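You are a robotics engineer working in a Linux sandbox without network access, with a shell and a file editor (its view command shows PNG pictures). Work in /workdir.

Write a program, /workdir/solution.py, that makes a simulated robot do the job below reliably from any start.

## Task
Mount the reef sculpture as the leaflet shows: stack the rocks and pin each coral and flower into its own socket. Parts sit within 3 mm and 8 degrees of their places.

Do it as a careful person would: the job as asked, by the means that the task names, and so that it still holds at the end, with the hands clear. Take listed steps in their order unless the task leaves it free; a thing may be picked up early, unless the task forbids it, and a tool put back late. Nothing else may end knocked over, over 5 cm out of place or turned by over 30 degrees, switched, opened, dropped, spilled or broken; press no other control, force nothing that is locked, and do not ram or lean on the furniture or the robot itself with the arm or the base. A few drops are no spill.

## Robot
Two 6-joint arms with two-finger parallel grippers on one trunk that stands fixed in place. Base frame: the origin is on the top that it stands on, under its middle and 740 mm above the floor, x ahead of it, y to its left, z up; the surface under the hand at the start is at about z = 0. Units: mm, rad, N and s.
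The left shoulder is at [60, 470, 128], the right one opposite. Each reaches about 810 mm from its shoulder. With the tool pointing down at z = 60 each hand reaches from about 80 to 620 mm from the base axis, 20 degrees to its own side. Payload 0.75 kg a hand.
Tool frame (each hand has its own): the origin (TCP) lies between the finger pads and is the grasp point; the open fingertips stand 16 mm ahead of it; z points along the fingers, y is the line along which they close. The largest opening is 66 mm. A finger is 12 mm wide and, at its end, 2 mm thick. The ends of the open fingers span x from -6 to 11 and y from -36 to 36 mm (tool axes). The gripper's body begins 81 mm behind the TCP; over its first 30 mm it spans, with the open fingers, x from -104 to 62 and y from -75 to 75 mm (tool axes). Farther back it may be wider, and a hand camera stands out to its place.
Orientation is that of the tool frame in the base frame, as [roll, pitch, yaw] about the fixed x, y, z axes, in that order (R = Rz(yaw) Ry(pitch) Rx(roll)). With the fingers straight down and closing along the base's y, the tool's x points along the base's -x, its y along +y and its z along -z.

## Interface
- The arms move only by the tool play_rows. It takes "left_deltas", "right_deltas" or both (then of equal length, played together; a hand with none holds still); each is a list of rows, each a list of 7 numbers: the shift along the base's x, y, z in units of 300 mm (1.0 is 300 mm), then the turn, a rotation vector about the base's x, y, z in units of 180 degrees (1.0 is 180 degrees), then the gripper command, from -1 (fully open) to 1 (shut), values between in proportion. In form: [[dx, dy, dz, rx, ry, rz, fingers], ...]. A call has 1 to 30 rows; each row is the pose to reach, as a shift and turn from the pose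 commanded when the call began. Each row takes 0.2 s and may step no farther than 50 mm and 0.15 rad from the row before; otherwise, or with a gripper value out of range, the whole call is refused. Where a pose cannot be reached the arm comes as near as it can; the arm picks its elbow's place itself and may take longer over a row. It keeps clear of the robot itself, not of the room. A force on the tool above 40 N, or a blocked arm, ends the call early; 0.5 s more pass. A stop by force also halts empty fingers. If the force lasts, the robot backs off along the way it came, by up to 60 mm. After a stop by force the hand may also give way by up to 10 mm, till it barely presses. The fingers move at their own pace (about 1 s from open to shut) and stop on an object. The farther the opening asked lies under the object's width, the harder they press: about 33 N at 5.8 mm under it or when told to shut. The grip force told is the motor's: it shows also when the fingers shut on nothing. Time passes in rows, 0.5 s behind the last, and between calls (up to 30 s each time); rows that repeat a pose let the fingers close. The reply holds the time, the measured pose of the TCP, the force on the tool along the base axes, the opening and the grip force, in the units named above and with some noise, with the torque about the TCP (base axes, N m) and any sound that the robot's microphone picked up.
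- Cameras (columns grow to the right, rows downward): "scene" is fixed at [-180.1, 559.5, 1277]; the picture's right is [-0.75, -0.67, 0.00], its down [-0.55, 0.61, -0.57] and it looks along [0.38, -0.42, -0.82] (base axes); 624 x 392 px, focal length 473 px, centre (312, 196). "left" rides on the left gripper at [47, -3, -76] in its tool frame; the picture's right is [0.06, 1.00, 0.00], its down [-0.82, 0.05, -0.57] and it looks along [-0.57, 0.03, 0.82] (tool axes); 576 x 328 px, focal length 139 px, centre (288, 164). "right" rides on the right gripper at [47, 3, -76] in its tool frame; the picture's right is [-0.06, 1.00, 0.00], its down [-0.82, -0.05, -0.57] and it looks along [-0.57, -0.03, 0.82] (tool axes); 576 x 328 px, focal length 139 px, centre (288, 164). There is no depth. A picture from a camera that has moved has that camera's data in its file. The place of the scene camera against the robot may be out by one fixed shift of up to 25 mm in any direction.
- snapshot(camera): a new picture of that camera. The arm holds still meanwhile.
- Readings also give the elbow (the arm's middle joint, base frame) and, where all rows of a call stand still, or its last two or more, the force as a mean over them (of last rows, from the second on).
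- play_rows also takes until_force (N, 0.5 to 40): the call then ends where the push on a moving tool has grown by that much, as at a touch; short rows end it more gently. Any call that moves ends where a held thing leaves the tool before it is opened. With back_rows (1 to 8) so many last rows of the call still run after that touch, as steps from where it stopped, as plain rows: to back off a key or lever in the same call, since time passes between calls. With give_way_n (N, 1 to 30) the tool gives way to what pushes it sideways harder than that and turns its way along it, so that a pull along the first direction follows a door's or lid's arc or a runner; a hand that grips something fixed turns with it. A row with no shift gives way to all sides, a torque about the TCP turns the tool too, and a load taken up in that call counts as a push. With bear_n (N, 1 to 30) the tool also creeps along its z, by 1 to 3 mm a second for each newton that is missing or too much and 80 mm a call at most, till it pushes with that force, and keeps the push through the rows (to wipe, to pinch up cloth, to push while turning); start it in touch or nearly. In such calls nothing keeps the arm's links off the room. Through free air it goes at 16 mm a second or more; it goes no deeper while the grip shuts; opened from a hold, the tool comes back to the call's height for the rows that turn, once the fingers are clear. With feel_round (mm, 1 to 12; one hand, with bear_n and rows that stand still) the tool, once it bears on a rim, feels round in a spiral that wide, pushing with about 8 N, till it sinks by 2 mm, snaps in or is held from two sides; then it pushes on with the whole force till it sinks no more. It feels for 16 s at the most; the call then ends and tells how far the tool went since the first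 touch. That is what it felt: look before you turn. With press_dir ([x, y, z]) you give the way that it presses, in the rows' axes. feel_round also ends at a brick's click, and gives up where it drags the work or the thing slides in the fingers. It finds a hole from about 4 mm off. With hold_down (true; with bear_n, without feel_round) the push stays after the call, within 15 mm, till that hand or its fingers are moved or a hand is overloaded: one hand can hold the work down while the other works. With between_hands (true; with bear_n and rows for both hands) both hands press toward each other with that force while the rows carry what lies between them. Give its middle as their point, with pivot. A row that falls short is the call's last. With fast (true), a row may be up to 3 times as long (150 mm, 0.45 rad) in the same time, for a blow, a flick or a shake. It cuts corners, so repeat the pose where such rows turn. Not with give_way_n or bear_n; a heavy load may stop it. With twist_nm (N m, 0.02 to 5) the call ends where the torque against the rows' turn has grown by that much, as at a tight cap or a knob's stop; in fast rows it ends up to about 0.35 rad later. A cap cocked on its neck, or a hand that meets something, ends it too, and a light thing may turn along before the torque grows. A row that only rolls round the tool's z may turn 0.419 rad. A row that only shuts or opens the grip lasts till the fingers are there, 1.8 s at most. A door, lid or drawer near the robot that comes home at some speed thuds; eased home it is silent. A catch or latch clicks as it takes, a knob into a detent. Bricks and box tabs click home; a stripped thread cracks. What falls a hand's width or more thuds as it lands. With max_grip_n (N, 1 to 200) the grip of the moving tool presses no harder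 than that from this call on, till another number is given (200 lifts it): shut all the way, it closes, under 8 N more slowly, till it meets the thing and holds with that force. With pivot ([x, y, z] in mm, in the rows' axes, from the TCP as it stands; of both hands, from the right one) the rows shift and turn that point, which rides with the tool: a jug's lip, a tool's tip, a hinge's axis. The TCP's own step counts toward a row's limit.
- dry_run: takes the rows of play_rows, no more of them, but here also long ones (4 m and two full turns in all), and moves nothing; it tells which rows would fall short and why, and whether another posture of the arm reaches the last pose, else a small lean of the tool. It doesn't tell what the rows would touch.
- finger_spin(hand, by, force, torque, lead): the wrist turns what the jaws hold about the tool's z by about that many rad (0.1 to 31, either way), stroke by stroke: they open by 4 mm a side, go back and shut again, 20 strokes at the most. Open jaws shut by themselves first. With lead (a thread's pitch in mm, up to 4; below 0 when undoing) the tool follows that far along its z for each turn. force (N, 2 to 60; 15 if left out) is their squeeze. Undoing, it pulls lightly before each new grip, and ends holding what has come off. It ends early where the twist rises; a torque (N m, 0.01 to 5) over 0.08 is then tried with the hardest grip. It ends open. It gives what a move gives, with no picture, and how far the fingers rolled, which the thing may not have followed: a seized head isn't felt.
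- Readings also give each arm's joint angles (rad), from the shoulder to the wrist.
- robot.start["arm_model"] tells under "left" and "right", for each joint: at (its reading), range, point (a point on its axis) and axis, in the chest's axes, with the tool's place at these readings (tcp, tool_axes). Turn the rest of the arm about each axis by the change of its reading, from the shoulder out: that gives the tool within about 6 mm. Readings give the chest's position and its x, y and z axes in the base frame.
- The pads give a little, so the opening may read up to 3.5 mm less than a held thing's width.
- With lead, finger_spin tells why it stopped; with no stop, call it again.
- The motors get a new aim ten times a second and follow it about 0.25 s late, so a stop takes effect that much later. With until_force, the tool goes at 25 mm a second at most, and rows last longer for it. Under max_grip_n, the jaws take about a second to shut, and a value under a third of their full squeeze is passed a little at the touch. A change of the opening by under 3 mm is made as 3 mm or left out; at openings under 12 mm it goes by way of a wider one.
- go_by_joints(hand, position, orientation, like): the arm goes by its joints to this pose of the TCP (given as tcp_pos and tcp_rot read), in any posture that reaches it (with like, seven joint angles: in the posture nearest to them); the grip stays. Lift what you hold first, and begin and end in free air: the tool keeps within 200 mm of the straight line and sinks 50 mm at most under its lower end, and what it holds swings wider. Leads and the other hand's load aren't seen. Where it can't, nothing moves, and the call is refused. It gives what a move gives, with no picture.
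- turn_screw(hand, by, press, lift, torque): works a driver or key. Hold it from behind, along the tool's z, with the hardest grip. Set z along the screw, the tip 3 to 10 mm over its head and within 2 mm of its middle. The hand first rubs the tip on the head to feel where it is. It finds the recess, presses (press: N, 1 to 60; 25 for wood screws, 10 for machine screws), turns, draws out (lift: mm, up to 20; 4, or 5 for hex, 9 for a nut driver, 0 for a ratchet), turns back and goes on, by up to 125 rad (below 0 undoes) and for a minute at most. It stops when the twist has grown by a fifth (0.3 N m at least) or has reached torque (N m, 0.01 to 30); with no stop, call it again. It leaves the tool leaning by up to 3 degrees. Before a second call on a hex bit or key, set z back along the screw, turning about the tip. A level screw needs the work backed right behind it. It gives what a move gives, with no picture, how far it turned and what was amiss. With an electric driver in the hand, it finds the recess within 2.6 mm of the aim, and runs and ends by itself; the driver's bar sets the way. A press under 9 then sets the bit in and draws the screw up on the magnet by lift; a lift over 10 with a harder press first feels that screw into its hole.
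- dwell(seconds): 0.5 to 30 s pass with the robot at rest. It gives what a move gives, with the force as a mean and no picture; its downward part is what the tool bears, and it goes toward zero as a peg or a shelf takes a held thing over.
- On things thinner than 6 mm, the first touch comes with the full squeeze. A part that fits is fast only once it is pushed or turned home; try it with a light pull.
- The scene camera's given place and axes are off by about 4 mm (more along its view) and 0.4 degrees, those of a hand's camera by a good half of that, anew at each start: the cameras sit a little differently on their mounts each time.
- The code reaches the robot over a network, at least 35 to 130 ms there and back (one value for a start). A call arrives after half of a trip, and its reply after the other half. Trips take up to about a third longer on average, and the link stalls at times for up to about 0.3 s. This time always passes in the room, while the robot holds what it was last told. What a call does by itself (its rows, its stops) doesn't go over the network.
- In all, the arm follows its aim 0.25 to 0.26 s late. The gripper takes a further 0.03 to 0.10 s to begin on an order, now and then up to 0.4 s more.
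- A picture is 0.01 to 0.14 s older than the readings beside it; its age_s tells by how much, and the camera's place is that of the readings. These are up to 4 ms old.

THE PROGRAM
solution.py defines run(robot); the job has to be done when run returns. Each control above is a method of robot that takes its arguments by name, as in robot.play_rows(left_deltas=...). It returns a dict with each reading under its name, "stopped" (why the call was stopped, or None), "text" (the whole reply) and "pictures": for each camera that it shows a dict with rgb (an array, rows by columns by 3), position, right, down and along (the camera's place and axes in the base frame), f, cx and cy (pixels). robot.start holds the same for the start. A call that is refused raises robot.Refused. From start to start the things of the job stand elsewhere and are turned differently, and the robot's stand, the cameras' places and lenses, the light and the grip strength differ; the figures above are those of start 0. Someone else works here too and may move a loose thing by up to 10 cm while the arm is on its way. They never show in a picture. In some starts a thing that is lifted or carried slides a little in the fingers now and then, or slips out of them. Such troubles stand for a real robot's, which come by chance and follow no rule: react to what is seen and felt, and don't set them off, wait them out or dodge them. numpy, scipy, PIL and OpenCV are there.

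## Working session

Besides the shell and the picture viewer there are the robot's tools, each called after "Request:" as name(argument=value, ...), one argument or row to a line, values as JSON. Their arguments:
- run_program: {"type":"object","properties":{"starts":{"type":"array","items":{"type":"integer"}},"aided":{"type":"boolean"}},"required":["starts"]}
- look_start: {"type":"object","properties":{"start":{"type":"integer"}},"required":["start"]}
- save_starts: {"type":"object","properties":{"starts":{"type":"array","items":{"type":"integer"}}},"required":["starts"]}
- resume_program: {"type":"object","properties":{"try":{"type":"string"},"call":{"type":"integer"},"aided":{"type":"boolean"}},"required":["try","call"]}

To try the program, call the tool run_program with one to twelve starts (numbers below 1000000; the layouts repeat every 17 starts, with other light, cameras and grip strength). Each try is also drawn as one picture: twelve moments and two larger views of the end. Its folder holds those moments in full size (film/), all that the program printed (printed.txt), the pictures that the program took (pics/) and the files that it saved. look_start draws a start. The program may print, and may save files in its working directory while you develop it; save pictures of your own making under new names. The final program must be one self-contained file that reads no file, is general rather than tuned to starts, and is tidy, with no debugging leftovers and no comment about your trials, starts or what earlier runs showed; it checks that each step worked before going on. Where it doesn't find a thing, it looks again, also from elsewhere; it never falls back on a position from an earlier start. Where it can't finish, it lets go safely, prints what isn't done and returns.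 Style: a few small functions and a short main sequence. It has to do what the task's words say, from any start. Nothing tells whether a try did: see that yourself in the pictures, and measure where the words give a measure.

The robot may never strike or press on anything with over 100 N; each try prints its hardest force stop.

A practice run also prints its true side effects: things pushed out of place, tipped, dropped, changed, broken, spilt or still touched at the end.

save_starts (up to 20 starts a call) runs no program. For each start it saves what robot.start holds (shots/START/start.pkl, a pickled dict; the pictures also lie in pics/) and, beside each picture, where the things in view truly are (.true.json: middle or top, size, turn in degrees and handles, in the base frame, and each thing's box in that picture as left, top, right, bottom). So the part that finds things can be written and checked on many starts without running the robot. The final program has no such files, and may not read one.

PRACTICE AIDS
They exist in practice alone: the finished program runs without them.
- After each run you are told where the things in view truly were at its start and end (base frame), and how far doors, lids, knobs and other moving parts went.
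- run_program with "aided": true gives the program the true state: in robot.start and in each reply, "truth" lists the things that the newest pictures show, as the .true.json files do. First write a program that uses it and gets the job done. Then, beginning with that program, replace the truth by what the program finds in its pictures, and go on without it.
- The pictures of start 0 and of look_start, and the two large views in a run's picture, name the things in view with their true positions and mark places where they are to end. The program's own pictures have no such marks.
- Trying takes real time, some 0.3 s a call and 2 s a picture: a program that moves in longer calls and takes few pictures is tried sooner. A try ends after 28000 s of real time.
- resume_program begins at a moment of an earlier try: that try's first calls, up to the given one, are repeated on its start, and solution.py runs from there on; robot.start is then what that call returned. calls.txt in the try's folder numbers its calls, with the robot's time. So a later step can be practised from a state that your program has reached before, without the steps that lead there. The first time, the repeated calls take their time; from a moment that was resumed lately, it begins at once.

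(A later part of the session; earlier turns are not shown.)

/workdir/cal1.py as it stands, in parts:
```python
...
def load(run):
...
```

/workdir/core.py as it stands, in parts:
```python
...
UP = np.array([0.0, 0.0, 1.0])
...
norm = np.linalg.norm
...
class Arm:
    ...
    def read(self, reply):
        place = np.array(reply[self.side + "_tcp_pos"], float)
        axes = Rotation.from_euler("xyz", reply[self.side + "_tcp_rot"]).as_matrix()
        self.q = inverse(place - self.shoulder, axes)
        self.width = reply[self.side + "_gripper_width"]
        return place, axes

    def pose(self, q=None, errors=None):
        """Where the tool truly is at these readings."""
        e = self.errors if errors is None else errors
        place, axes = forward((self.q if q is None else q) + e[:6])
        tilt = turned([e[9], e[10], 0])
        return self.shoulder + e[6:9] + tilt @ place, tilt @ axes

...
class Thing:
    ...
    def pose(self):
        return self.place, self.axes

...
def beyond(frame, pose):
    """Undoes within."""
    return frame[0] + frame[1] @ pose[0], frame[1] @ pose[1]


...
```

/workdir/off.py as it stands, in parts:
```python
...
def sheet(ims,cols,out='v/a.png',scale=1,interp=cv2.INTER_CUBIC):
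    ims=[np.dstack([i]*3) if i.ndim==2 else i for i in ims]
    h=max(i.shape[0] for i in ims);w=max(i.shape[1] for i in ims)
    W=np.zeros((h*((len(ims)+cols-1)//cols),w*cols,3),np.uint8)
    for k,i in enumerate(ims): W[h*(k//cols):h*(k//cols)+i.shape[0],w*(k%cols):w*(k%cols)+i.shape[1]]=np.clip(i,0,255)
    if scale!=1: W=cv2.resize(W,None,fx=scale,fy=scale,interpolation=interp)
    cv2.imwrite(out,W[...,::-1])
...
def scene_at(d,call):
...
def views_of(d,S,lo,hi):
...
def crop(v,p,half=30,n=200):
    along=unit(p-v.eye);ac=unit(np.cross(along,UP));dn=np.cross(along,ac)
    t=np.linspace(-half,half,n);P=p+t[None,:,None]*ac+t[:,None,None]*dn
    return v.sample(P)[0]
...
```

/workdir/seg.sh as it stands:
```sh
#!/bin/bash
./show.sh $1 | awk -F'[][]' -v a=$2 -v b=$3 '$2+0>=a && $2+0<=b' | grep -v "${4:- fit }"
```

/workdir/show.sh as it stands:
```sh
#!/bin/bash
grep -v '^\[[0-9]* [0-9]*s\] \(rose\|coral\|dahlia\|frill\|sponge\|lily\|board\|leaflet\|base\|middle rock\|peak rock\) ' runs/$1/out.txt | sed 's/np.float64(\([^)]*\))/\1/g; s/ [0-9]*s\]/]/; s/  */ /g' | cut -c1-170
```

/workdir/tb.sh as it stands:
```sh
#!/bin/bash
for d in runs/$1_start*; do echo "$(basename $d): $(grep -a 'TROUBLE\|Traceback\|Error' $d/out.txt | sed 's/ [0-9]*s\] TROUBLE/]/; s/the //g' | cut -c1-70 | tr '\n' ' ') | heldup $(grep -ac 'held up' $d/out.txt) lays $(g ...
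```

```bash
cd /workdir; export OMP_NUM_THREADS=1 OPENBLAS_NUM_THREADS=1; cat > tj.py <<'E'
from off import *
d,name,lo,hi=sys.argv[1],sys.argv[2],int(sys.argv[3]),int(sys.argv[4])
S=scene_at(d,lo);a=[a for a in S.arms if a.held][0];f=open(f'runs/{d}/log.pkl','rb');shift=S.base.place*[1,1,0]-[350,round((S.base.place[1]-10)/50)*50+10,0];print('shift',shift)
for k in range(hi+1):
    n,kw,r=pickle.load(f)
    if k>=lo and n=='play_rows':
        a.read(r);tip=beyond(a.pose(),a.hold)[0]-shift
        T=[t['centre'] for t in r.get('truth') or [] if name in t['name'] and norm(np.array(t['centre'][:2])-tip[:2])<25]
        print(k,len(kw[a.side+'_deltas']),'tip',tip.round(1),'true',T,'F',r[a.side+'_ft_force'])
E
python3 tj.py 022_start27 lettuce 250 284;  ./seg.sh 022_start27 397 477 | grep -v 'dropped\|hold \|ring' | head -30; python3 - <<'E'
from off import *
d='022_start27';S=scene_at(d,250);V=views_of(d,S,257,283);ims=[]
seat=[s for s in S.seats if norm(s.point-[85.6,-34.3,-13])<1][0]
for k in (257,270,283): ims.append(crop(V[k],seat.pose[0]+22*UP,34,330))
sheet(ims,3)
E
```

```text
shift [1.44 0.81 0.  ]
251 3 tip [437.7 -77.5  48.7] true [[440.0, -79.0, 69.0]] F [8.8, 5.7, -0.5]
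252 2 tip [438.1 -75.8  47.9] true [[440.0, -77.0, 69.0]] F [6.5, 3.2, 1.1]
253 6 tip [437.8 -76.3  40.8] true [[440.0, -78.0, 62.0]] F [1.1, 0.4, 5.5]
254 5 tip [438.1 -76.   40.7] true [[440.0, -77.0, 62.0]] F [5.1, 1.8, 11.2]
255 5 tip [438.2 -75.5  40.7] true [[440.0, -77.0, 62.0]] F [5.7, 2.2, 10.6]
256 7 tip [438.2 -74.9  40.8] true [[440.0, -77.0, 62.0]] F [4.1, -0.4, 14.7]
258 9 tip [438.1 -76.7  70.2] true [[440.0, -78.0, 91.0]] F [-9.6, -6.7, -1.8]
259 3 tip [437.3 -76.6  61.9] true [[440.0, -78.0, 83.0]] F [9.1, 7.4, -0.2]
260 2 tip [437.8 -76.   61.3] true [[440.0, -78.0, 82.0]] F [-8.3, -7.2, -2.0]
262 3 tip [436.6 -77.5  52.1] true [[439.0, -79.0, 73.0]] F [-8.1, -5.8, -0.7]
263 2 tip [437.3 -77.   50.7] true [[440.0, -78.0, 71.0]] F [-8.2, -6.1, -0.7]
264 2 tip [439.  -75.   49.1] true [[441.0, -76.0, 70.0]] F [8.2, 6.4, 0.2]
265 2 tip [438.4 -75.5  47.1] true [[441.0, -77.0, 68.0]] F [9.3, 6.7, -0.2]
266 5 tip [438.2 -75.   40.8] true [[440.0, -77.0, 62.0]] F [8.0, 4.9, 4.3]
267 4 tip [438.3 -74.9  40.8] true [[440.0, -77.0, 62.0]] F [-6.3, -4.9, 6.7]
268 5 tip [438.3 -74.7  40.7] true [[440.0, -76.0, 62.0]] F [-7.3, -6.2, 9.2]
269 7 tip [438.6 -74.3  40.7] true [[441.0, -76.0, 62.0]] F [3.3, 0.0, 15.7]
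271 9 tip [438.4 -76.1  68.9] true [[441.0, -78.0, 90.0]] F [-5.1, -3.8, -2.3]
272 2 tip [437.9 -76.   63.1] true [[440.0, -78.0, 84.0]] F [-1.1, -0.5, 0.6]
273 2 tip [438.1 -75.8  59.9] true [[440.0, -77.0, 81.0]] F [7.7, 6.2, 1.5]
275 3 tip [437.4 -75.   54.9] true [[440.0, -77.0, 76.0]] F [0.8, -0.1, 1.4]
276 3 tip [436.4 -75.7  46. ] true [[439.0, -77.0, 67.0]] F [3.2, 1.6, 1.5]
277 2 tip [436.4 -75.7  46. ] true [[439.0, -77.0, 67.0]] F [-8.9, -6.8, -1.9]
278 2 tip [436.7 -74.9  45.9] true [[439.0, -76.0, 67.0]] F [1.6, 0.7, -0.1]
279 5 tip [436.4 -75.1  40.8] true [[439.0, -76.0, 62.0]] F [-5.1, -5.3, 0.8]
280 4 tip [436.4 -74.7  40.8] true [[439.0, -76.0, 62.0]] F [-7.1, -6.7, 6.7]
281 5 tip [436.7 -73.9  40.6] true [[439.0, -76.0, 62.0]] F [-0.4, -1.6, 11.3]
282 7 tip [436.7 -73.4  40.6] true [[439.0, -75.0, 62.0]] F [2.4, 1.2, 14.3]
284 10 tip [437.  -75.5  69.7] true [[439.0, -77.0, 90.0]] F [-9.4, -7.0, -2.9]
[397] seat plan 5.42 (2.2689280275926285, 0.0)
[407] over (0, 0) [ 0.3 0.5 16. ]
[409] held up [ 1.6 0.3 10. ]
[417] over (0, 0) [ 0.5 -0.7 15. ]
[419] held up [ 1.7 0.9 10.4]
[427] over (2.5, 0) [ 0.2 -0.3 15.2]
[431] held up [1.8 1.6 9.9]
[438] over (-2.5, 0) [-0. -0.2 17.4]
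[442] held up [ 1.8 1.8 10.2]
[449] over (0, 2.5) [ 0.5 -0.5 14.8]
[451] held up [ 1.4 1.3 10.4]
[458] over (0, -2.5) [ 0.3 -0.1 18. ]
[460] held up [ 1.7 1.3 10.1]
[466] over (4.5, 0) [ 0.4 0.6 16.2]
[468] in [-0.5 0.6 0.7]
[477] seated frill True [ 0.3 -0.9 0.3]
[477] ===== coral base [ 52.9 -90. -13. ]
```

View /workdir/v/a.png

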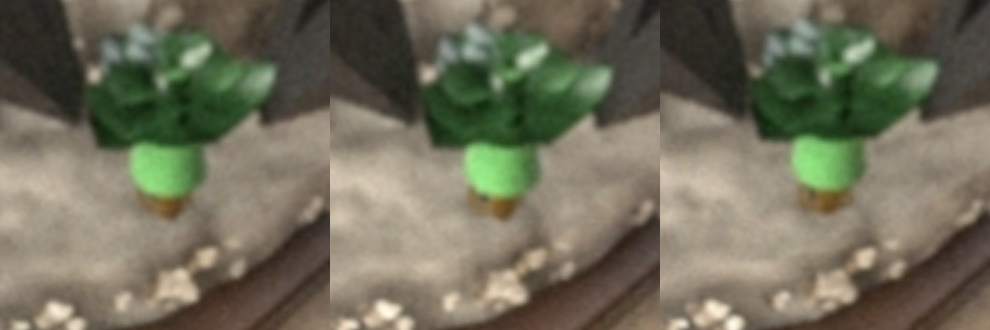

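```bash
cd /workdir; grep -a '\] base ' runs/022_start*/out.txt | sed 's/runs.022_//; s/.out.txt//; s/  */ /g' | cut -c1-110; for s in 17 19 20 21 22 24 25 26 27 30 31 32; do echo -n "$s: "; grep -a 'held up' runs/022_start$s/out.txt | sed 's/.* \([-0-9.]*\) *\]$/\1/' | tr '\n' ' '; echo -n " | in: "; grep -a '\]  *in \[' runs/022_start$s/out.txt | sed 's/.*[ []\([-0-9.][-0-9.]*\) *\]$/\1/' | tr '\n' ' '; echo; done
```

```text
start17:[100 109s] base [0.3] [357.1 -42.2 41.9] [-0. 0. -0.5] 10
start17:[100 109s] base [0.3] [357.1 -42.2 41.9] [-0. 0. -0.5] 10
start17:[172 233s] base [0.3] [357.2 -42.2 41.9] [-0. 0. -0.5] 10
start19:[100 112s] base [0.29] [348. -45.6 42. ] [ 0. 0.1 -1. ] 10
start19:[100 112s] base [0.29] [348. -45.6 42. ] [ 0. 0.1 -1. ] 10
start19:[173 238s] base [0.28] [348. -45.5 41.9] [-0.1 0.1 -1. ] 10
start20:[100 110s] base [0.29] [353. 61.9 42. ] [-0. -0. 0.1] 10
start20:[100 110s] base [0.29] [353. 61.9 42. ] [-0. -0. 0.1] 10
start21:[100 109s] base [0.29] [347.1 62.9 42. ] [-0.1 0. 0.2] 10
start21:[100 109s] base [0.29] [347.1 62.9 42. ] [-0.1 0. 0.2] 10
start22:[100 106s] base [0.29] [346.7 59.1 42. ] [ 0.1 0.1 -0.2] 10
start22:[100 106s] base [0.29] [346.7 59.1 42. ] [ 0.1 0.1 -0.2] 10
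start24:[100 115s] base [0.3] [347.9 -37.9 42. ] [-0.1 -0. 0.4] 10
start24:[100 115s] base [0.3] [347.9 -37.9 42. ] [-0.1 -0. 0.4] 10
start24:[175 245s] base [0.29] [348. -37.8 42. ] [-0.1 -0. 0.5] 10
start25:[100 104s] base [0.29] [357.1 12.1 42.1] [-0.1 0.1 0.4] 10
start25:[100 104s] base [0.29] [357.1 12.1 42.1] [-0.1 0.1 0.4] 10
start26:[100 106s] base [0.3] [347.9 -39.9 42. ] [ 0. 0. -0.4] 10
start26:[100 106s] base [0.3] [347.9 -39.9 42. ] [ 0. 0. -0.4] 10
start27:[100 112s] base [0.29] [351.4 -39.2 42. ] [0. 0. 0.1] 10
start27:[100 112s] base [0.29] [351.4 -39.2 42. ] [0. 0. 0.1] 10
start27:[397 563s] base [0.26] [351.4 -39.1 41.8] [0.1 0.1 0.2] 9
start27:[1098 1631s] base [0.2] [352.2 -37.8 41.8] [-0.2 0.2 0.3] 5
start30:[100 111s] base [0.29] [349. 64. 42.1] [-0. 0.1 0.2] 10
start30:[100 111s] base [0.29] [349. 64. 42.1] [-0. 0.1 0.2] 10
start31:[100 108s] base [0.29] [349.6 -42.4 42. ] [-0. -0. -0.4] 10
start31:[100 108s] base [0.29] [349.6 -42.4 42. ] [-0. -0. -0.4] 10
start32:[100 110s] base [0.29] [346.8 -42.3 42. ] [-0. 0. -0.3] 10
start32:[100 110s] base [0.29] [346.8 -42.3 42. ] [-0. 0. -0.3] 10
17:  | in: 0.7 -0.3 0.5 -1. 0.9 -1.6 0.2 -0.4 0.5 0.5 0.5 -2.6 -2.5 -1. 1. -1.4 -0.2 -0.4 0.6 
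19: 12.2 11.5  | in: -0.1 0.1 1.1 -2.2 -2.4 -0.5 -1.9 -1.3 -1.6 -1.7 -1.2 -2.4 0.4 -0.2 0.3 -2.5 0.2 -2. 0.6 
20:  | in: -0.6 -0. -0.4 1.2 -0.5 -1. -0. 2.9 -0.3 0.3 0.5 -1.1 -0.9 0.5 0.9 -2.5 0.9 0.5 -1.7 
21:  | in: 1. 0.1 0.2 -2. 0.5 -1.5 0.7 0.6 0.3 0.2 -2.5 -1.2 -0.1 -0.3 1.4 0.7 -1.1 -0.9 -1.5 
22:  | in: 0.2 0. 0.4 -0.2 0.9 -2.9 0.8 0.6 -0.7 0.9 -3.6 -1.4 -1.6 0.6 0.4 -1.9 1.6 0.9 -1.1 
24: 8.6 8.1  | in: 1.1 0.3 0.7 -2.1 -1.4 -2.3 -0.4 0.5 -1.7 -2.3 -1.2 -0.3 -0.8 -0.3 -1. -0.1 0.8 -1.4 -0.6 
25:  | in: 0.6 0.5 -0.8 -0.1 -0.9 -1.4 0.7 0.1 -2. -1. 0.8 -1.3 1.3 -0.3 -0.2 -0.8 1. 0.2 -1.4 
26:  9.3 9.1 9.2 8.7 8.8   | in: 0.5 0.9 0.1 -3.2 0.2 -1.6 0.2 -1. -0.8 0.5 0.8 -0.8 -0.6 -1. -0.3 -0.7 1.2 -0.1 6. 
27: 10.6 9.5 9.1 8.8 9.1 9.5 8.9 8.7   10.4 9.9 10.2 10.4 10.1 11.8 11.5 11.3 10.8 13.6 13.6  | in: 3.4 0.1 1.1 0.7 -1.2 -1.8 0.9 -0.2 0.9 -1. -0.1 0.8 -0.3 -1. -0.1 -1.5 0.5 -0.5 0. 
30:  | in: 0.2 0.2 -1.2 -1.5 -1. 0.9 0.2 0.8 0.3 -0.9 -0.2 -0.8 -1.9 -1.7 -0.8 -1.2 0.3 0.2 -0.9 
31: 11.3  | in: 0.4 0. 0.9 -0.1 0.2 -1.6 2.4 0.6 -1.3 0.9 -0.3 -1.9 0.6 0. -0.9 0.7 0.6 -1.3 -1.4 
32: 12.2 12.1 12.2  | in: 1.2 2.9 -3.6 -0.3 1. -1.5 -0.3 1.9 0.1 -0.2 0.5 -0.9 0.7 1.1 0.7 -0.2 0.8 0.2 -0.2 
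```

```bash
cd /workdir; ls; wc -l src/*.py; cat src/10_arm.py src/20_view.py
```

```text
b1.py
b2.py
be.py
be2.py
be3.py
bias.py
build.sh
cal.npy
cal1.py
cal2.py
core.py
dev.py
drift.py
e1.py
ed.py
exp
fith.py
fric.py
fric2.py
fric3.py
g1.py
g2.py
g3.py
hy.py
hy2.py
l1.py
learn.py
logs
m1.py
m2.py
m3.py
m4.py
m5.py
m6.py
m7.py
mont.py
mv.py
off.py
old
p1.py
p2.py
p3.py
p4.py
p5.py
p6.py
pics
replay.py
runs
s1.py
seg.sh
shots
show.sh
solution.py
src
start0
t1.py
t10.py
t11.py
t12.py
t13.py
t14.py
t15.py
t2.py
t3.py
t4.py
t5.py
t6.py
t7.py
t8.py
t9.py
tb.sh
tj.py
tr.py
traj.py
v
  249 src/10_arm.py
  155 src/20_view.py
   89 src/30_find.py
   79 src/32_solid.py
  173 src/35_rock.py
  182 src/40_part.py
   81 src/45_leaflet.py
  124 src/50_scene.py
  215 src/60_plan.py
  276 src/70_act.py
  112 src/90_main.py
 1735 total
"""Mounts the reef sculpture: the rocks first, then each coral and flower as the leaflet shows.

The arms calibrate themselves on a survey of the table.  Each thing is then measured again from
close by, gripped, measured in the hand, set into its place and checked there.
Lengths are in mm, angles in rad, both in the robot's base frame unless told otherwise.
"""
from contextlib import suppress
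from copy import copy
from itertools import product

import cv2
import numpy as np
from scipy.optimize import linear_sum_assignment
from scipy.sparse import coo_matrix
from scipy.sparse.csgraph import connected_components
from scipy.spatial.transform import Rotation

UP = np.array([0.0, 0.0, 1.0])
DEG = np.pi / 180
norm = np.linalg.norm


class Trouble(Exception):
    """A step did not work; the caller looks again and tries anew."""


# ---------------------------------------------------------------- geometry

def rot_z(a):
    c, s = np.cos(a), np.sin(a)
    return np.array([[c, -s, 0], [s, c, 0], [0, 0, 1]])


def rot_y(a):
    c, s = np.cos(a), np.sin(a)
    return np.array([[c, 0, s], [0, 1, 0], [-s, 0, c]])


def turned(vector):
    return Rotation.from_rotvec(vector).as_matrix()


def turn_of(matrix):
    return Rotation.from_matrix(matrix).as_rotvec()


def unit(v):
    return v / norm(v, axis=-1, keepdims=True)


def heading(v):
    return np.arctan2(v[1], v[0])


def tool(yaw, pitch):
    """Fingers down, closing level, their tips swung by pitch towards the heading yaw."""
    return rot_z(yaw) @ rot_y(np.pi - pitch)


def adjust(misfit, size, rounds=6, start=None):
    """Robust Gauss-Newton.  Misfits are in units of their noise, unknowns of their prior spread."""
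    x = np.zeros(size) if start is None else start
    for _ in range(rounds):
        r = misfit(x)
        slope = np.stack([(misfit(x + 1e-3 * e) - r) * 1e3 for e in np.eye(size)], 1)
        weighted = slope.T / (1 + r * r / 2)
        x = x - np.linalg.solve(weighted @ slope + np.eye(size), weighted @ r + x)
    return x


# ---------------------------------------------------------------- the arms

UPPER, FORE, HAND, BEND = 305.9, 300.0, 199.7, 0.1957
LOWEST = np.array([-2.9, -1.7, 0.4, -2.0, 0.25, -2.95])
HIGHEST = np.array([2.9, 1.15, 3.0, 2.0, 2.1, 2.95])
# Spread of an arm's errors: joint zeros, shift and tilt of its foot, shift and turn of its camera.
SPREAD = np.r_[[0.05] * 6, 6, 6, 4, 0.01, 0.01, [2.5] * 3, [0.004] * 3]
WIDE = 66.0
# Points of the hand (tool frame), and how far the robot keeps them from the rim of the arm's foot.
KEEP_OFF = np.array([(1, 37, -7, 60), (1, -37, -7, 60), (-1, 34, -77, 88), (-1, -34, -77, 88), (-104, 0, -115, 63)])


def forward(q):
    """TCP (from the shoulder) and tool axes at these joint angles."""
    waist = rot_z(q[0])
    forearm = waist @ rot_y(q[1] + q[2])
    axes = forearm @ rot_z(q[3]) @ rot_y(q[4]) @ rot_z(q[5])
    return waist @ rot_y(q[1] + BEND) @ UP * UPPER + forearm[:, 2] * FORE + axes[:, 2] * HAND, axes


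def inverse(place, axes):
    """Joint angles for a TCP (from the shoulder) and tool axes; out of reach, the arm is straight."""
    wrist = place - axes[:, 2] * HAND
    span = np.clip(norm(wrist), 10, UPPER + FORE - 0.01)
    lean = np.arctan2(norm(wrist[:2]), wrist[2])
    upper = lean - np.arccos((UPPER ** 2 + span ** 2 - FORE ** 2) / (2 * UPPER * span))
    fore = lean + np.arccos((FORE ** 2 + span ** 2 - UPPER ** 2) / (2 * FORE * span))
    m = (rot_z(heading(wrist)) @ rot_y(fore)).T @ axes
    return np.array([heading(wrist), upper - BEND, fore - upper + BEND, np.arctan2(m[1, 2], m[0, 2]),
                     np.arccos(np.clip(m[2, 2], -1, 1)), np.arctan2(m[2, 1], -m[2, 0])])


def legroom(q):
    """How far the hand is from where the robot would keep it off the arm's own foot."""
    place, axes = forward(q)
    points = place + KEEP_OFF[:, :3] @ axes.T
    return (np.hypot(np.maximum(norm(points[:, :2], axis=1) - 73, 0), points[:, 2] + 68) - KEEP_OFF[:, 3]).min()


def allowed(q):
    return bool((q > LOWEST).all() and (q < HIGHEST).all() and (q[2] < 2.2 or legroom(q) > -3))


def droop(q):
    """How far the joints' aim has to lead them to bear the arm's weight."""
    return np.array([0, -0.036 * norm(forward(q)[0][:2]), -9.5, -3 * np.sin(q[3]), 0, 0]) / 1000


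def friction(q, way):
    """How far the joints trail their aim when they have turned this way."""
    return np.tanh(way / [1.2, 3, 4, 3, 3, 3] * 1000) * [4.5, 0.021 * norm(forward(q)[0][:2]), 6.5, 1, 1.2, 3] / 1000


class Arm:
    def __init__(self, robot, side):
        self.robot, self.side = robot, side
        self.sign = 1 if side == "left" else -1
        self.shoulder = np.array([60.0, 470.0 * self.sign, 128.0])
        self.errors = np.zeros(len(SPREAD))
        self.opening = WIDE
        self.held = self.hold = self.origin = None    # what it holds, its pose in the tool frame and where it was
        self.bias = np.zeros(3)    # what slow moves have learnt to add to their goal
        self.failed = []    # readings that could not be reached, or at which a grip did not work
        place, axes = self.read(robot.start)
        eye, sight = camera_of(robot.start["pictures"][side])
        self.mount = axes.T @ (eye - place), axes.T @ sight
        self.aim = self.q

    def read(self, reply):
        place = np.array(reply[self.side + "_tcp_pos"], float)
        axes = Rotation.from_euler("xyz", reply[self.side + "_tcp_rot"]).as_matrix()
        self.q = inverse(place - self.shoulder, axes)
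        self.width = reply[self.side + "_gripper_width"]
        return place, axes

    def pose(self, q=None, errors=None):
        """Where the tool truly is at these readings."""
        e = self.errors if errors is None else errors
        place, axes = forward((self.q if q is None else q) + e[:6])
        tilt = turned([e[9], e[10], 0])
        return self.shoulder + e[6:9] + tilt @ place, tilt @ axes

    def lens(self, errors=None):
        """Place and axes of the hand's camera in the tool frame."""
        e = self.errors if errors is None else errors
        return self.mount[0] + e[11:14], turned(e[14:17]) @ self.mount[1]

    def joints(self, place, axes):
        """The readings at which the tool truly has this pose."""
        e = self.errors
        tilt = turned([e[9], e[10], 0])
        return inverse(tilt.T @ (place - self.shoulder - e[6:9]), tilt.T @ axes) - e[:6]

    def anchor(self, rise=0.0):
        """Gives the arm an absolute aim, from which later rows are counted."""
        self.aim = self.q + droop(self.q)
        place, axes = forward(self.aim)
        for up in (rise, rise + 15):
            with suppress(self.robot.Refused):
                self.read(self.robot.go_by_joints(
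                    hand=self.side, position=(place + up * UP + self.shoulder).tolist(),
                    orientation=Rotation.from_matrix(axes).as_euler("xyz").tolist()))
                self.aim = inverse(place + up * UP, axes)
                return

    def play(self, aims):
        """Plays joint aims as rows."""
        for first in range(0, len(aims), 30):
            place, axes = forward(self.aim)
            batch = aims[first:first + 30]
            rows = [np.r_[(p - place) / 300, turn_of(r @ axes.T) / np.pi, 1 - 2 * self.opening / WIDE].tolist()
                    for p, r in map(forward, batch)]
            try:
                reply = self.robot.play_rows(**{self.side + "_deltas": rows})
            except self.robot.Refused as refusal:
                self.anchor()
                raise Trouble(str(refusal)) from refusal
            self.read(reply)
            self.aim = batch[-1]
            if reply["stopped"] or norm(forward(self.aim)[0] - forward(self.q)[0]) > 45:
                self.anchor(rise=6)
                raise Trouble(f"the {self.side} arm was stopped: {reply['stopped']}")
            if "out of reach" in reply["text"]:
                note("      short", reply["text"].split("out of reach")[1][30:130])  #D
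                self.anchor()
                if abs(aims[-1] - self.q).max() > 0.08:
                    self.failed.append(aims[-1])
                    raise Trouble(f"the {self.side} arm cannot take that posture")
                return

    def travel(self, stations, pace=40.0):
        """Goes briskly through these readings."""
        aims = [self.aim]
        for q in stations:
            start, goal = aims[-1], q + droop(q)
            for count in range(1, 200):
                steps = np.linspace(start, goal, count + 1)
                poses = [forward(a) for a in steps]
                if all(norm(b[0] - a[0]) < pace and np.trace(b[1] @ a[1].T) > 1 + 2 * np.cos(0.135)
                       for a, b in zip(poses, poses[1:])):
                    break
            aims += list(steps[1:])
        self.play(aims[1:] + aims[-1:])
        self.bias = np.zeros(3)

    def creep(self, place, axes, pace=4.0):
        """Goes slowly and straight, each joint's aim leading it by its friction; returns the miss."""
        goal = self.joints(place + self.bias, axes)
        lead = droop(goal) + friction(goal, self.joints(place, axes) - self.q)
        length = max(norm(place - self.pose()[0]), 100 * norm(turn_of(axes @ self.pose()[1].T)))
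        steps = np.linspace(self.q, goal, int(length / pace) + 2) + lead
        self.play([*steps[1:], steps[-1]])
        return self.pose()[0] - place

    def settle(self, place, axes, within=1.0):
        """Comes down to a pose in legs, each making up for the miss of the last; returns the miss."""
        high = self.pose()[0][2] - place[2]
        for rest in [rest for rest in (0.5 * high, 0.2 * high) if rest > 3] + [0, 0, 0]:
            miss = self.creep(place + min(rest, self.pose()[0][2] - place[2]) * UP, axes)
            if not rest and norm(miss[:2]) < within and miss[2] < 2 * within:
                break
            self.bias -= np.clip(miss, -4, 4) * [0.6, 0.6, 0.4]
        return self.pose()[0] - place

    def has_failed(self, q):
        return sum(abs(q - failed).max() < 0.3 for failed in self.failed)

    def ease(self):
        """Stops pressing on what the tool touches."""
        self.play([self.q + droop(self.q)] * 2)

    def grip(self, opening):
        self.opening = opening
        self.play([self.aim] * 2)

    def look(self):
        return View(self, self.robot.snapshot(camera=self.side)["pictures"][self.side])


# ---------------------------------------------------------------- pictures

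def camera_of(picture):
    axes = np.column_stack([picture["right"], picture["down"], picture["along"]])
    return np.array(picture["position"], float), Rotation.from_matrix(axes).as_matrix()


class View:
    """A picture of a hand's camera, with the readings at which it was taken."""

    def __init__(self, arm, picture):
        self.arm, self.rgb, self.focal = arm, np.ascontiguousarray(picture["rgb"], np.uint8), picture["f"]
        self.centre = np.array([picture["cx"], picture["cy"]]) - 0.5
        eye, sight = camera_of(picture)
        axes = sight @ arm.mount[1].T
        self.q = inverse(eye - axes @ arm.mount[0] - arm.shoulder, axes)
        self.width = arm.width
        self.update()

    def camera(self, errors=None):
        (place, axes), (eye, sight) = self.arm.pose(self.q, errors), self.arm.lens(errors)
        return place + axes @ eye, axes @ sight

    def update(self):
        """Takes up the arm's calibration and masks the fingers."""
        self.tool = place, axes = self.arm.pose(self.q)
        self.eye, self.sight = self.camera()
        self.clear = np.ones(self.rgb.shape[:2], np.uint8)
        self.clear[-48:] = 0
        for side in (-1, 1):
            for piece in (FINGER_OUTLINE[:4], FINGER_OUTLINE[2:]):
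                corners = (piece + [0, self.width / 2, 0]) * [1, side, 1]
                outline = cv2.convexHull(self.pixels(place + corners @ axes.T).astype(np.int32))
                cv2.fillConvexPoly(self.clear, outline, 0)

    def pixels(self, points):
        local = (points - self.eye) @ self.sight
        return local[..., :2] / np.maximum(local[..., 2:], 1.0) * self.focal + self.centre

    def rays(self, pixels):
        flat = (pixels - self.centre) / self.focal
        return unit(np.concatenate([flat, np.ones_like(flat[..., :1])], -1)) @ self.sight.T

    def sample(self, points):
        """The colours at a grid of points, and which of them are in sight."""
        at = self.pixels(points).astype(np.float32)
        return (cv2.remap(self.rgb, at, None, cv2.INTER_CUBIC, borderMode=cv2.BORDER_REPLICATE),
                cv2.remap(self.clear, at, None, cv2.INTER_NEAREST) > 0)


FINGER_OUTLINE = np.array([[11, -2, 18], [-6, -2, 18], [17, 22, -30], [-14, -2, -30], [17, -2, -30],
                           [26, 50, -48], [26, 50, -72], [-25, 50, -60], [-25, -2, -60], [5, -2, -62]], float)


def grid(centre, half, step):
    """A level rectangle of points around a centre; rows run along x."""
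    x, y = np.meshgrid(*(np.arange(-h, h + step / 2, step) for h in half * np.ones(2)), indexing="ij")
    return np.dstack([x, y, 0 * x]) + centre


# ---------------------------------------------------------------- calibration

TABLE_TOP, PLATE_TOP, BOARD_TOP, BASE_TOP, MIDDLE_HEIGHT = 0.0, 12.0, 20.0, 42.0, 32.8
LEVELS = np.array([TABLE_TOP, BOARD_TOP, BASE_TOP, BOARD_TOP + MIDDLE_HEIGHT])


def features(view):
    """SIFT features of the picture as seen from above: places, rays, looks and headings."""
    ground = grid(np.r_[view.eye[:2], 30], 1.6 * (view.eye[2] - 30), 1.75)
    colours, seen = view.sample(ground)
    x, y, w, h = cv2.boundingRect(seen.astype(np.uint8))
    ground, grey, seen = (a[y:y + h, x:x + w] for a in (ground, colours[..., 1], seen))
    spots, looks = cv2.SIFT_create(contrastThreshold=0.01).detectAndCompute(
        np.ascontiguousarray(grey), cv2.erode(seen.astype(np.uint8), np.ones((7, 7))))
    small = [k for k, s in enumerate(spots) if s.size < 11]
    places = ground[0, 0] + np.array([[spots[k].pt[1] - 0.25, spots[k].pt[0] - 0.25, 0] for k in small]) * 1.75
    return (places, unit(places - view.eye) @ view.sight, np.sqrt(looks[small] / looks[small].sum(1)[:, None]),
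            np.array([spots[k].angle for k in small]) * DEG)


def matches(found):
    """Pairs of features, numbered through all pictures, that show the same spot."""
    first = np.cumsum([0] + [len(f[0]) for f in found])
    pairs = []
    for i, a in enumerate(found):
        for j, b in enumerate(found[:i]):
            likeness, rows = a[2] @ b[2].T, np.arange(len(a[2]))
            best = likeness.argmax(1)
            gap = 1 - likeness[rows, best]
            likeness[rows, best] = 0
            good = ((gap < 0.6 * (1 - likeness.max(1))) & (gap < 0.09) & (norm(a[0] - b[0][best], axis=1) < 80)
                    & (np.cos(a[3] - b[3][best]) > 0.9))
            pairs.append(np.c_[first[i] + rows, first[j] + best][good])
    return np.vstack(pairs)


def crossings(eyes, rays, track, weights):
    """For each track, the point nearest to all its rays."""
    across = (np.eye(3) - rays[:, :, None] * rays[:, None]) * weights[:, None, None]
    total = coo_matrix((np.ones(len(track)), (track, np.arange(len(track))))).tocsr()
    return np.linalg.solve((total @ across.reshape(-1, 9)).reshape(-1, 3, 3) + 1e-12 * np.eye(3),
                           (total @ (across @ eyes[:, :, None])[..., 0])[..., None])[..., 0]


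def calibrate(arms, views):
    """Finds the arms' errors such that all pictures agree on the spots that they share."""
    found = [features(v) for v in views]
    pairs = matches(found)
    owner = np.repeat(np.arange(len(views)), [len(f[0]) for f in found])
    local = np.vstack([f[1] for f in found])

    def lines(x):
        errors = x.reshape(len(arms), -1) * SPREAD
        eyes, sights = map(np.array, zip(*(v.camera(errors[arms.index(v.arm)]) for v in views)))
        return lambda k: (eyes[owner[k]], (sights[owner[k]] @ local[k, :, None])[..., 0])

    def skew(x, among):
        (eye_a, a), (eye_b, b) = map(lines(x), among.T)
        n, m = np.cross(eye_a - eye_b, a), np.cross(eye_a - eye_b, b)
        return (n * b).sum(1) / np.sqrt((n * n + m * m).sum(1) + 1e-9)

    def bundle(x, spots, track, weights):
        eyes, rays = lines(x)(spots)
        points = crossings(eyes, rays, track, weights)
        return points, np.cross(unit(points[track] - eyes), rays), norm(points[track] - eyes, axis=1)

    x = np.zeros(len(arms) * len(SPREAD))
    for noise in (0.02, 0.003):
        x = adjust(lambda x: skew(x, pairs[::4]) / noise, len(x), 4, x)
    pairs = pairs[abs(skew(x, pairs)) < 0.004]
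    label = connected_components(coo_matrix((np.ones(len(pairs)), pairs.T), (len(local),) * 2), False)[1]
    sound = np.ones(len(local), bool)
    for _ in range(2):
        spots = np.flatnonzero(sound & (np.bincount(label, sound)[label] >= 3))
        track = np.unique(label[spots], return_inverse=True)[1]
        points, _, ranges = bundle(x, spots, track, np.ones(len(spots)))
        rise = max(np.arange(-14, 14, 0.5), key=lambda r: (abs(points[:, 2:] + r - LEVELS) < 1.5).sum())
        level = LEVELS[abs(points[:, 2:] + rise - LEVELS).argmin(1)]
        flat = abs(points[:, 2] + rise - level) < 3

        def misfit(x):
            moved, off, _ = bundle(x, spots, track, ranges ** -2.0)
            return np.r_[off.ravel() / 0.0015, (moved[:, 2] - level)[flat]]

        x = adjust(misfit, len(x), 4, x)
        off = norm(bundle(x, spots, track, ranges ** -2.0)[1], axis=1)
        sound[spots[off > 0.005]] = False
    if len(spots) < 500 or np.median(off) > 0.003:
        raise Trouble("the pictures do not agree on where the cameras are")
    for arm, errors in zip(arms, x.reshape(len(arms), -1) * SPREAD):
        arm.errors = errors
    for view in views:
        view.update()
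```

```bash
cd /workdir; cat src/70_act.py
```

```text
# ---------------------------------------------------------------- going and looking

def park(scene, arm):
    goal = arm.joints([300, 470 * arm.sign, 260], tool(0, 0))
    if abs(goal - arm.q).max() > 0.12:
        arm.travel(route(scene, arm, goal))


def go(scene, arm, goal):
    """Takes an arm to these readings, once the other one is out of the way."""
    park(scene, scene.arms[arm is scene.arms[0]])
    arm.travel(route(scene, arm, goal))


def look_from(scene, arm, stations):
    views = []
    for q in stations:
        go(scene, arm, q)
        views.append(arm.look())
    return views


def lookouts(scene, arm):
    """Readings from which to look over an arm's half of the table; they shift from one survey to the next."""
    n = scene.surveys - 1
    for x, y, z, yaw, pitch in LOOKOUTS:
        usual, shifted = (arm.joints([x + k * np.cos(2.4 * n), y * arm.sign + k * np.sin(2.4 * n), z],
                                     tool((k / 2 * np.sin(1.7 * n) - yaw * arm.sign) * DEG, pitch * DEG)) for k in (0, 30))
        free = n and allowed(shifted) and strain(shifted) < 3 and clearance(arm, [shifted], hand_balls(WIDE), scene.solids(), 20.0) >= 20
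        yield shifted if free else usual


def survey(scene):
    """Looks over the table with the free hands."""
    views, scene.surveys = [], scene.surveys + 1
    for arm in scene.arms:
        if not arm.held:
            arm.opening = WIDE
            views += look_from(scene, arm, list(lookouts(scene, arm)))
    scene.locate(views)
    scene.fresh = True
    for seat in scene.seats:
        if not seat.thing and not any(arm.held for arm in scene.arms):
            recheck(scene, seat)


def recheck(scene, seat):
    """Looks whether a seat is filled after all: by a thing that was seen at it, or by a part that was seen nowhere."""
    loose = [thing for thing in scene.things() if thing.name == seat.name and not thing.mounted]
    for thing in loose or [Part(seat.name, *seat.pose)]:
        before = thing.pose
        if norm(thing.place - seat.pose[0]) < 6 and is_seated(scene, thing, seat, look_around(scene, thing)):
            scene.parts += [thing] * (not loose)
            return
        thing.pose = before


def look_around(scene, thing, count=3):
    """Close pictures of a thing, by the arm on its side as far as it can take them."""
    point, views = thing.middle(), []
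    for arm in sorted(scene.arms, key=lambda a: norm(a.shoulder - point) + 0.2 * norm(a.pose()[0] - point)):
        if len(views) < 2:
            arm.opening = WIDE
            views += look_from(scene, arm, plan_looks(scene, arm, thing, count - len(views)))
    return views


def examine(scene, thing):
    """Measures from close by how a loose thing rests, and its neighbours too."""
    views = look_around(scene, thing)
    if isinstance(thing, Rock):
        found = thing.refit(scene, views, at_rest(thing, 3))
    else:
        guess, thing.rolled = thing.middle(), False
        others = [part for part in scene.parts if part is not thing]
        spots = [place for kind, place, _ in coloured_spots(views, 2) if TINTS[kind] == TINTS[thing.name]
                 and norm(place - guess) < min([110] + [norm(place - part.middle()) for part in others])]
        trials = []
        for middle in spots[:2] + [guess]:
            thing.place = thing.place + middle - thing.middle()
            trials.append((scene.identify(views, thing), thing.pose))
            if trials[-1][0] > 0.6:
                break
        agreement, thing.pose = max(trials, key=lambda trial: trial[0])
        found = agreement > 0.4
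        for part in others:
            if not part.mounted and norm(part.middle() - thing.middle()) < 70:
                before = part.pose
                if len(scene.outlines(views, part)) < 2 or scene.identify(views, part) < 0.4:
                    part.pose = before
    note("examined", thing.name, found, thing.place, round(np.arccos(thing.axes[2, 2]) / DEG), round(heading(thing.axes[:, 2]) / DEG))  #D
    if not found:
        raise Trouble(f"the {thing.name} is not where it was")
    return views


# ---------------------------------------------------------------- handling things

HOVER = 35.0
SEARCH = [(0, 0), (0, 0), (2.5, 0), (-2.5, 0), (0, 2.5), (0, -2.5), (4.5, 0), (-4.5, 0)]


def check_hold(scene, arm, view):
    """Makes sure that the thing is still in the fingers, and measures how it sits there."""
    thing = arm.held
    if arm.width < thing.width - 12:
        arm.held = None
        raise Trouble(f"the {thing.name} has slipped out")
    spread = np.kron(np.eye(2), rot_z(heading(view.tool[1][:, 1]))) * [0.7, 1.2, 4.0, 0.05, 0.02, 0.02]
    for _ in range(8):
        thing.pose = before = beyond(view.tool, arm.hold)
        if not thing.refit(scene, [view], spread):
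            note("      hold not seen")  #D
            return
        note("      hold", thing.place - before[0], turn_of(within(view.tool, thing.pose)[1] @ arm.hold[1].T) / DEG, arm.width)  #D
        arm.hold = within(view.tool, thing.pose)
        if norm(turn_of(thing.axes @ before[1].T)) < 2.5 * DEG:
            return


def pick(scene, thing, seat):
    scene.fresh, seat.chosen = False, thing
    views = examine(scene, thing)
    arm, hold, opening, thing.pose = plan_grip(scene, thing, seat)
    arm.opening = opening
    place, axes = holder(thing.pose, hold)
    go(scene, arm, arm.joints(place + HOVER * UP, axes))
    expected, view = thing.middle(), arm.look()
    thing.refit(scene, [view, *views], at_rest(thing, 3))
    if not thing.refit(scene, [view], np.minimum(at_rest(thing, 3), np.diag([3, 3, 3, 1, 1, 0.04]))) or norm(thing.middle() - expected) > 8:
        raise Trouble(f"the {thing.name} is not where it was")
    place, axes = holder(thing.pose, hold)
    arm.settle(place + 20 * UP, axes, 2.0)
    arm.failed.append(arm.joints(place, axes))
    miss = arm.settle(place, axes)
    if norm(miss[:2]) > 4 or miss[2] > 4:
        raise Trouble(f"the fingers do not get to the {thing.name}")
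    note("      at grip", arm.pose()[0] - place)  #D
    arm.grip(0)
    if abs(arm.width - thing.width) > 7:
        raise Trouble(f"the fingers missed the {thing.name}")
    arm.failed.pop()
    offset, turn = within(arm.pose(), thing.pose)
    arm.held, arm.hold, arm.origin = thing, (offset - (offset + thing.grip * turn[:, 2]) * [0, 1, 0], turn), thing.pose
    arm.creep(arm.pose()[0] + 16 * UP, axes, 3.0)
    arm.creep(place + HOVER * UP, axes, 6.0)
    check_hold(scene, arm, arm.look())


def lower(arm, place, axes):
    """Lowers the tool gently to a pose; returns by how much it is held up."""
    short = arm.creep(place, axes, 2.5)[2]
    return short if short < 1 else arm.creep(place - 4 * UP, axes, 2.5)[2] - 4


def let_go(arm, by):
    """Eases off, opens the fingers and draws them up."""
    width = arm.width
    arm.ease()
    arm.grip(min(width + by, WIDE))
    arm.held = None
    place, axes = arm.pose()
    arm.creep(place + HOVER * UP, axes, 5.0)


def over(arm, target, height, step=(0, 0)):
    """The tool's pose that has the held thing so high above a target pose, and a step ahead and aside."""
    place, axes = holder((target[0] + height * UP, target[1]), arm.hold)
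    return place + rot_z(heading(-axes[:, 0]))[:, :2] @ step, axes


def shows(scene, arm, q, point, margin):
    """Whether the full hand's camera has a point in plain sight at these readings."""
    held = arm.held.moved(beyond(arm.pose(q), arm.hold))
    return not hidden(scene.solids() + held.solids(), point, beyond(arm.pose(q), arm.lens())[0], margin)


def sighted(scene, arm, seat):
    """Takes a picture of the held thing and its seat.  Returns the seat's pose as seen there, or None."""
    view, rock = arm.look(), copy(seat.rock)
    check_hold(scene, arm, view)
    if isinstance(arm.held, Rock):
        rings = fit_rings([view], rock, np.diag([2, 2, 0.5, 0.002, 0.002, 0.01]))
        note("      seat", rings, rock.at(seat.point) - seat.pose[0])  #D
        return (rock.at(seat.point), rock.axes) if rings else None
    socket = seat.pose[0] + PIN * UP
    ring = ring_near([view], socket, 5.0) if shows(scene, arm, view.q, socket, 3) else None
    note("      ring", shows(scene, arm, view.q, socket, 3), None if ring is None else ring - socket)  #D
    return None if ring is None else (ring - PIN * UP, rock.axes)


def vantage(scene, arm, target):
    """Readings near a socket from which it shows past the held part, or None."""
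    for step, height in product([(0, 0), (14, 0), (28, 0), (42, 0), (0, 28), (0, -28)], (34, 55)):
        q = arm.joints(*over(arm, target, PIN + height, step))
        if allowed(q) and clearance(arm, [q], balls_of(arm), scene.solids()) > 5 and shows(scene, arm, q, target[0] + PIN * UP, 7):
            return q
    return None


def set_in(scene, arm, seat, turn, short):
    """Sights the seat past the held thing, feels the thing in and lets go.  Tells whether it went in at once."""
    def target():
        return beyond(seen or seat.pose, (0 * UP, rot_z(turn)))

    def lowered_to(height):
        return height + lower(arm, *over(arm, target(), height, step))

    thing, seen = arm.held, None
    above = arm.joints(*over(arm, target(), thing.entry + 34))
    aside = vantage(scene, arm, target()) if isinstance(thing, Part) else None
    go(scene, arm, above if aside is None else aside)
    seen = sighted(scene, arm, seat)
    if abs(above - arm.q).max() > 0.04:
        go(scene, arm, above)
    for tries, step in enumerate(SEARCH):
        if seen or scene.fresh:
            arm.settle(*over(arm, target(), thing.entry + 17), 2.0)
        seen = sighted(scene, arm, seat) or seen
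        if not (seen or scene.fresh):
            raise Trouble(f"the place of the {seat.name} is not where it was")
        arm.settle(*over(arm, target(), thing.entry + 4, step))
        note("      over", step, arm.pose()[0] - over(arm, target(), 0, step)[0])  #D
        if lowered_to(thing.entry - 7) < thing.entry - 3 and lowered_to(short) < thing.entry - 5:
            note("      in", arm.pose()[0] - over(arm, target(), short, step)[0])  #D
            thing.pose, off = target(), arm.pose()[0] - over(arm, target(), short)[0]
            let_go(arm, RELEASE_BY)
            return not tries and norm(off) < 3.5
        note("      held up", arm.pose()[0] - over(arm, target(), 0, step)[0])  #D
        arm.look()  #D
        arm.bias = np.zeros(3)
        arm.creep(*over(arm, target(), thing.entry + 28, step))
    raise Trouble(f"the {thing.name} does not go in")


def put_down(scene, arm, seat):
    """Sets a rock back where it was; lays a part on the table, where it can be gripped for its seat."""
    thing = arm.held
    pose = arm.origin
    if isinstance(thing, Part):
        score, way = plan_lay(scene, arm, thing, arm.hold, resting_places(scene, thing, seat))
        note("lay", score, way and way[0], way and way[1][:, 2])  #D
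        pose = way if score > -np.inf else pose
    seat.lays += 1
    place, axes = holder(pose, arm.hold)
    go(scene, arm, arm.joints(place + HOVER * UP, axes))
    arm.settle(place + 8 * UP, axes, 2.0)
    lower(arm, place, axes)
    thing.pose = pose
    let_go(arm, OPEN_BY)
    thing.rolled = True


def is_seated(scene, thing, seat, views):
    """Measures whether a thing sits in its seat, and notes it."""
    thing.pose = seat.pose
    if isinstance(thing, Rock):
        rock = copy(seat.rock)
        spread = np.diag([2, 2, 2, 0.02, 0.02, 0.02])
        there = rock.refit(scene, views, at_rest(rock, 2)) and thing.refit(scene, views, spread)
        offset, turn = within((rock.at(seat.point), rock.axes), thing.pose)
        thing.pose = beyond(seat.pose, (offset, turn))
        note("seated", thing.name, there, offset, turn_of(turn) / DEG)  #D
        thing.mounted = there and norm(offset) < 2.5 and norm(turn_of(turn)) < 4 * DEG
    elif thing.name == "lily":
        thing.mounted = is_covered(views, thing.at(PIN * UP))
    else:
        expected = thing.middle()
        there = thing.refit(scene, views, np.diag([2, 2, 3, 0.06, 0.06, 0]))
        note("seated", thing.name, there, thing.middle() - expected)  #D
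        thing.mounted = there and norm((thing.middle() - expected) / [5, 5, 3.3]) < 1
        thing.pose = seat.pose if thing.mounted else thing.pose
    seat.thing = thing if thing.mounted else None
    return thing.mounted
```

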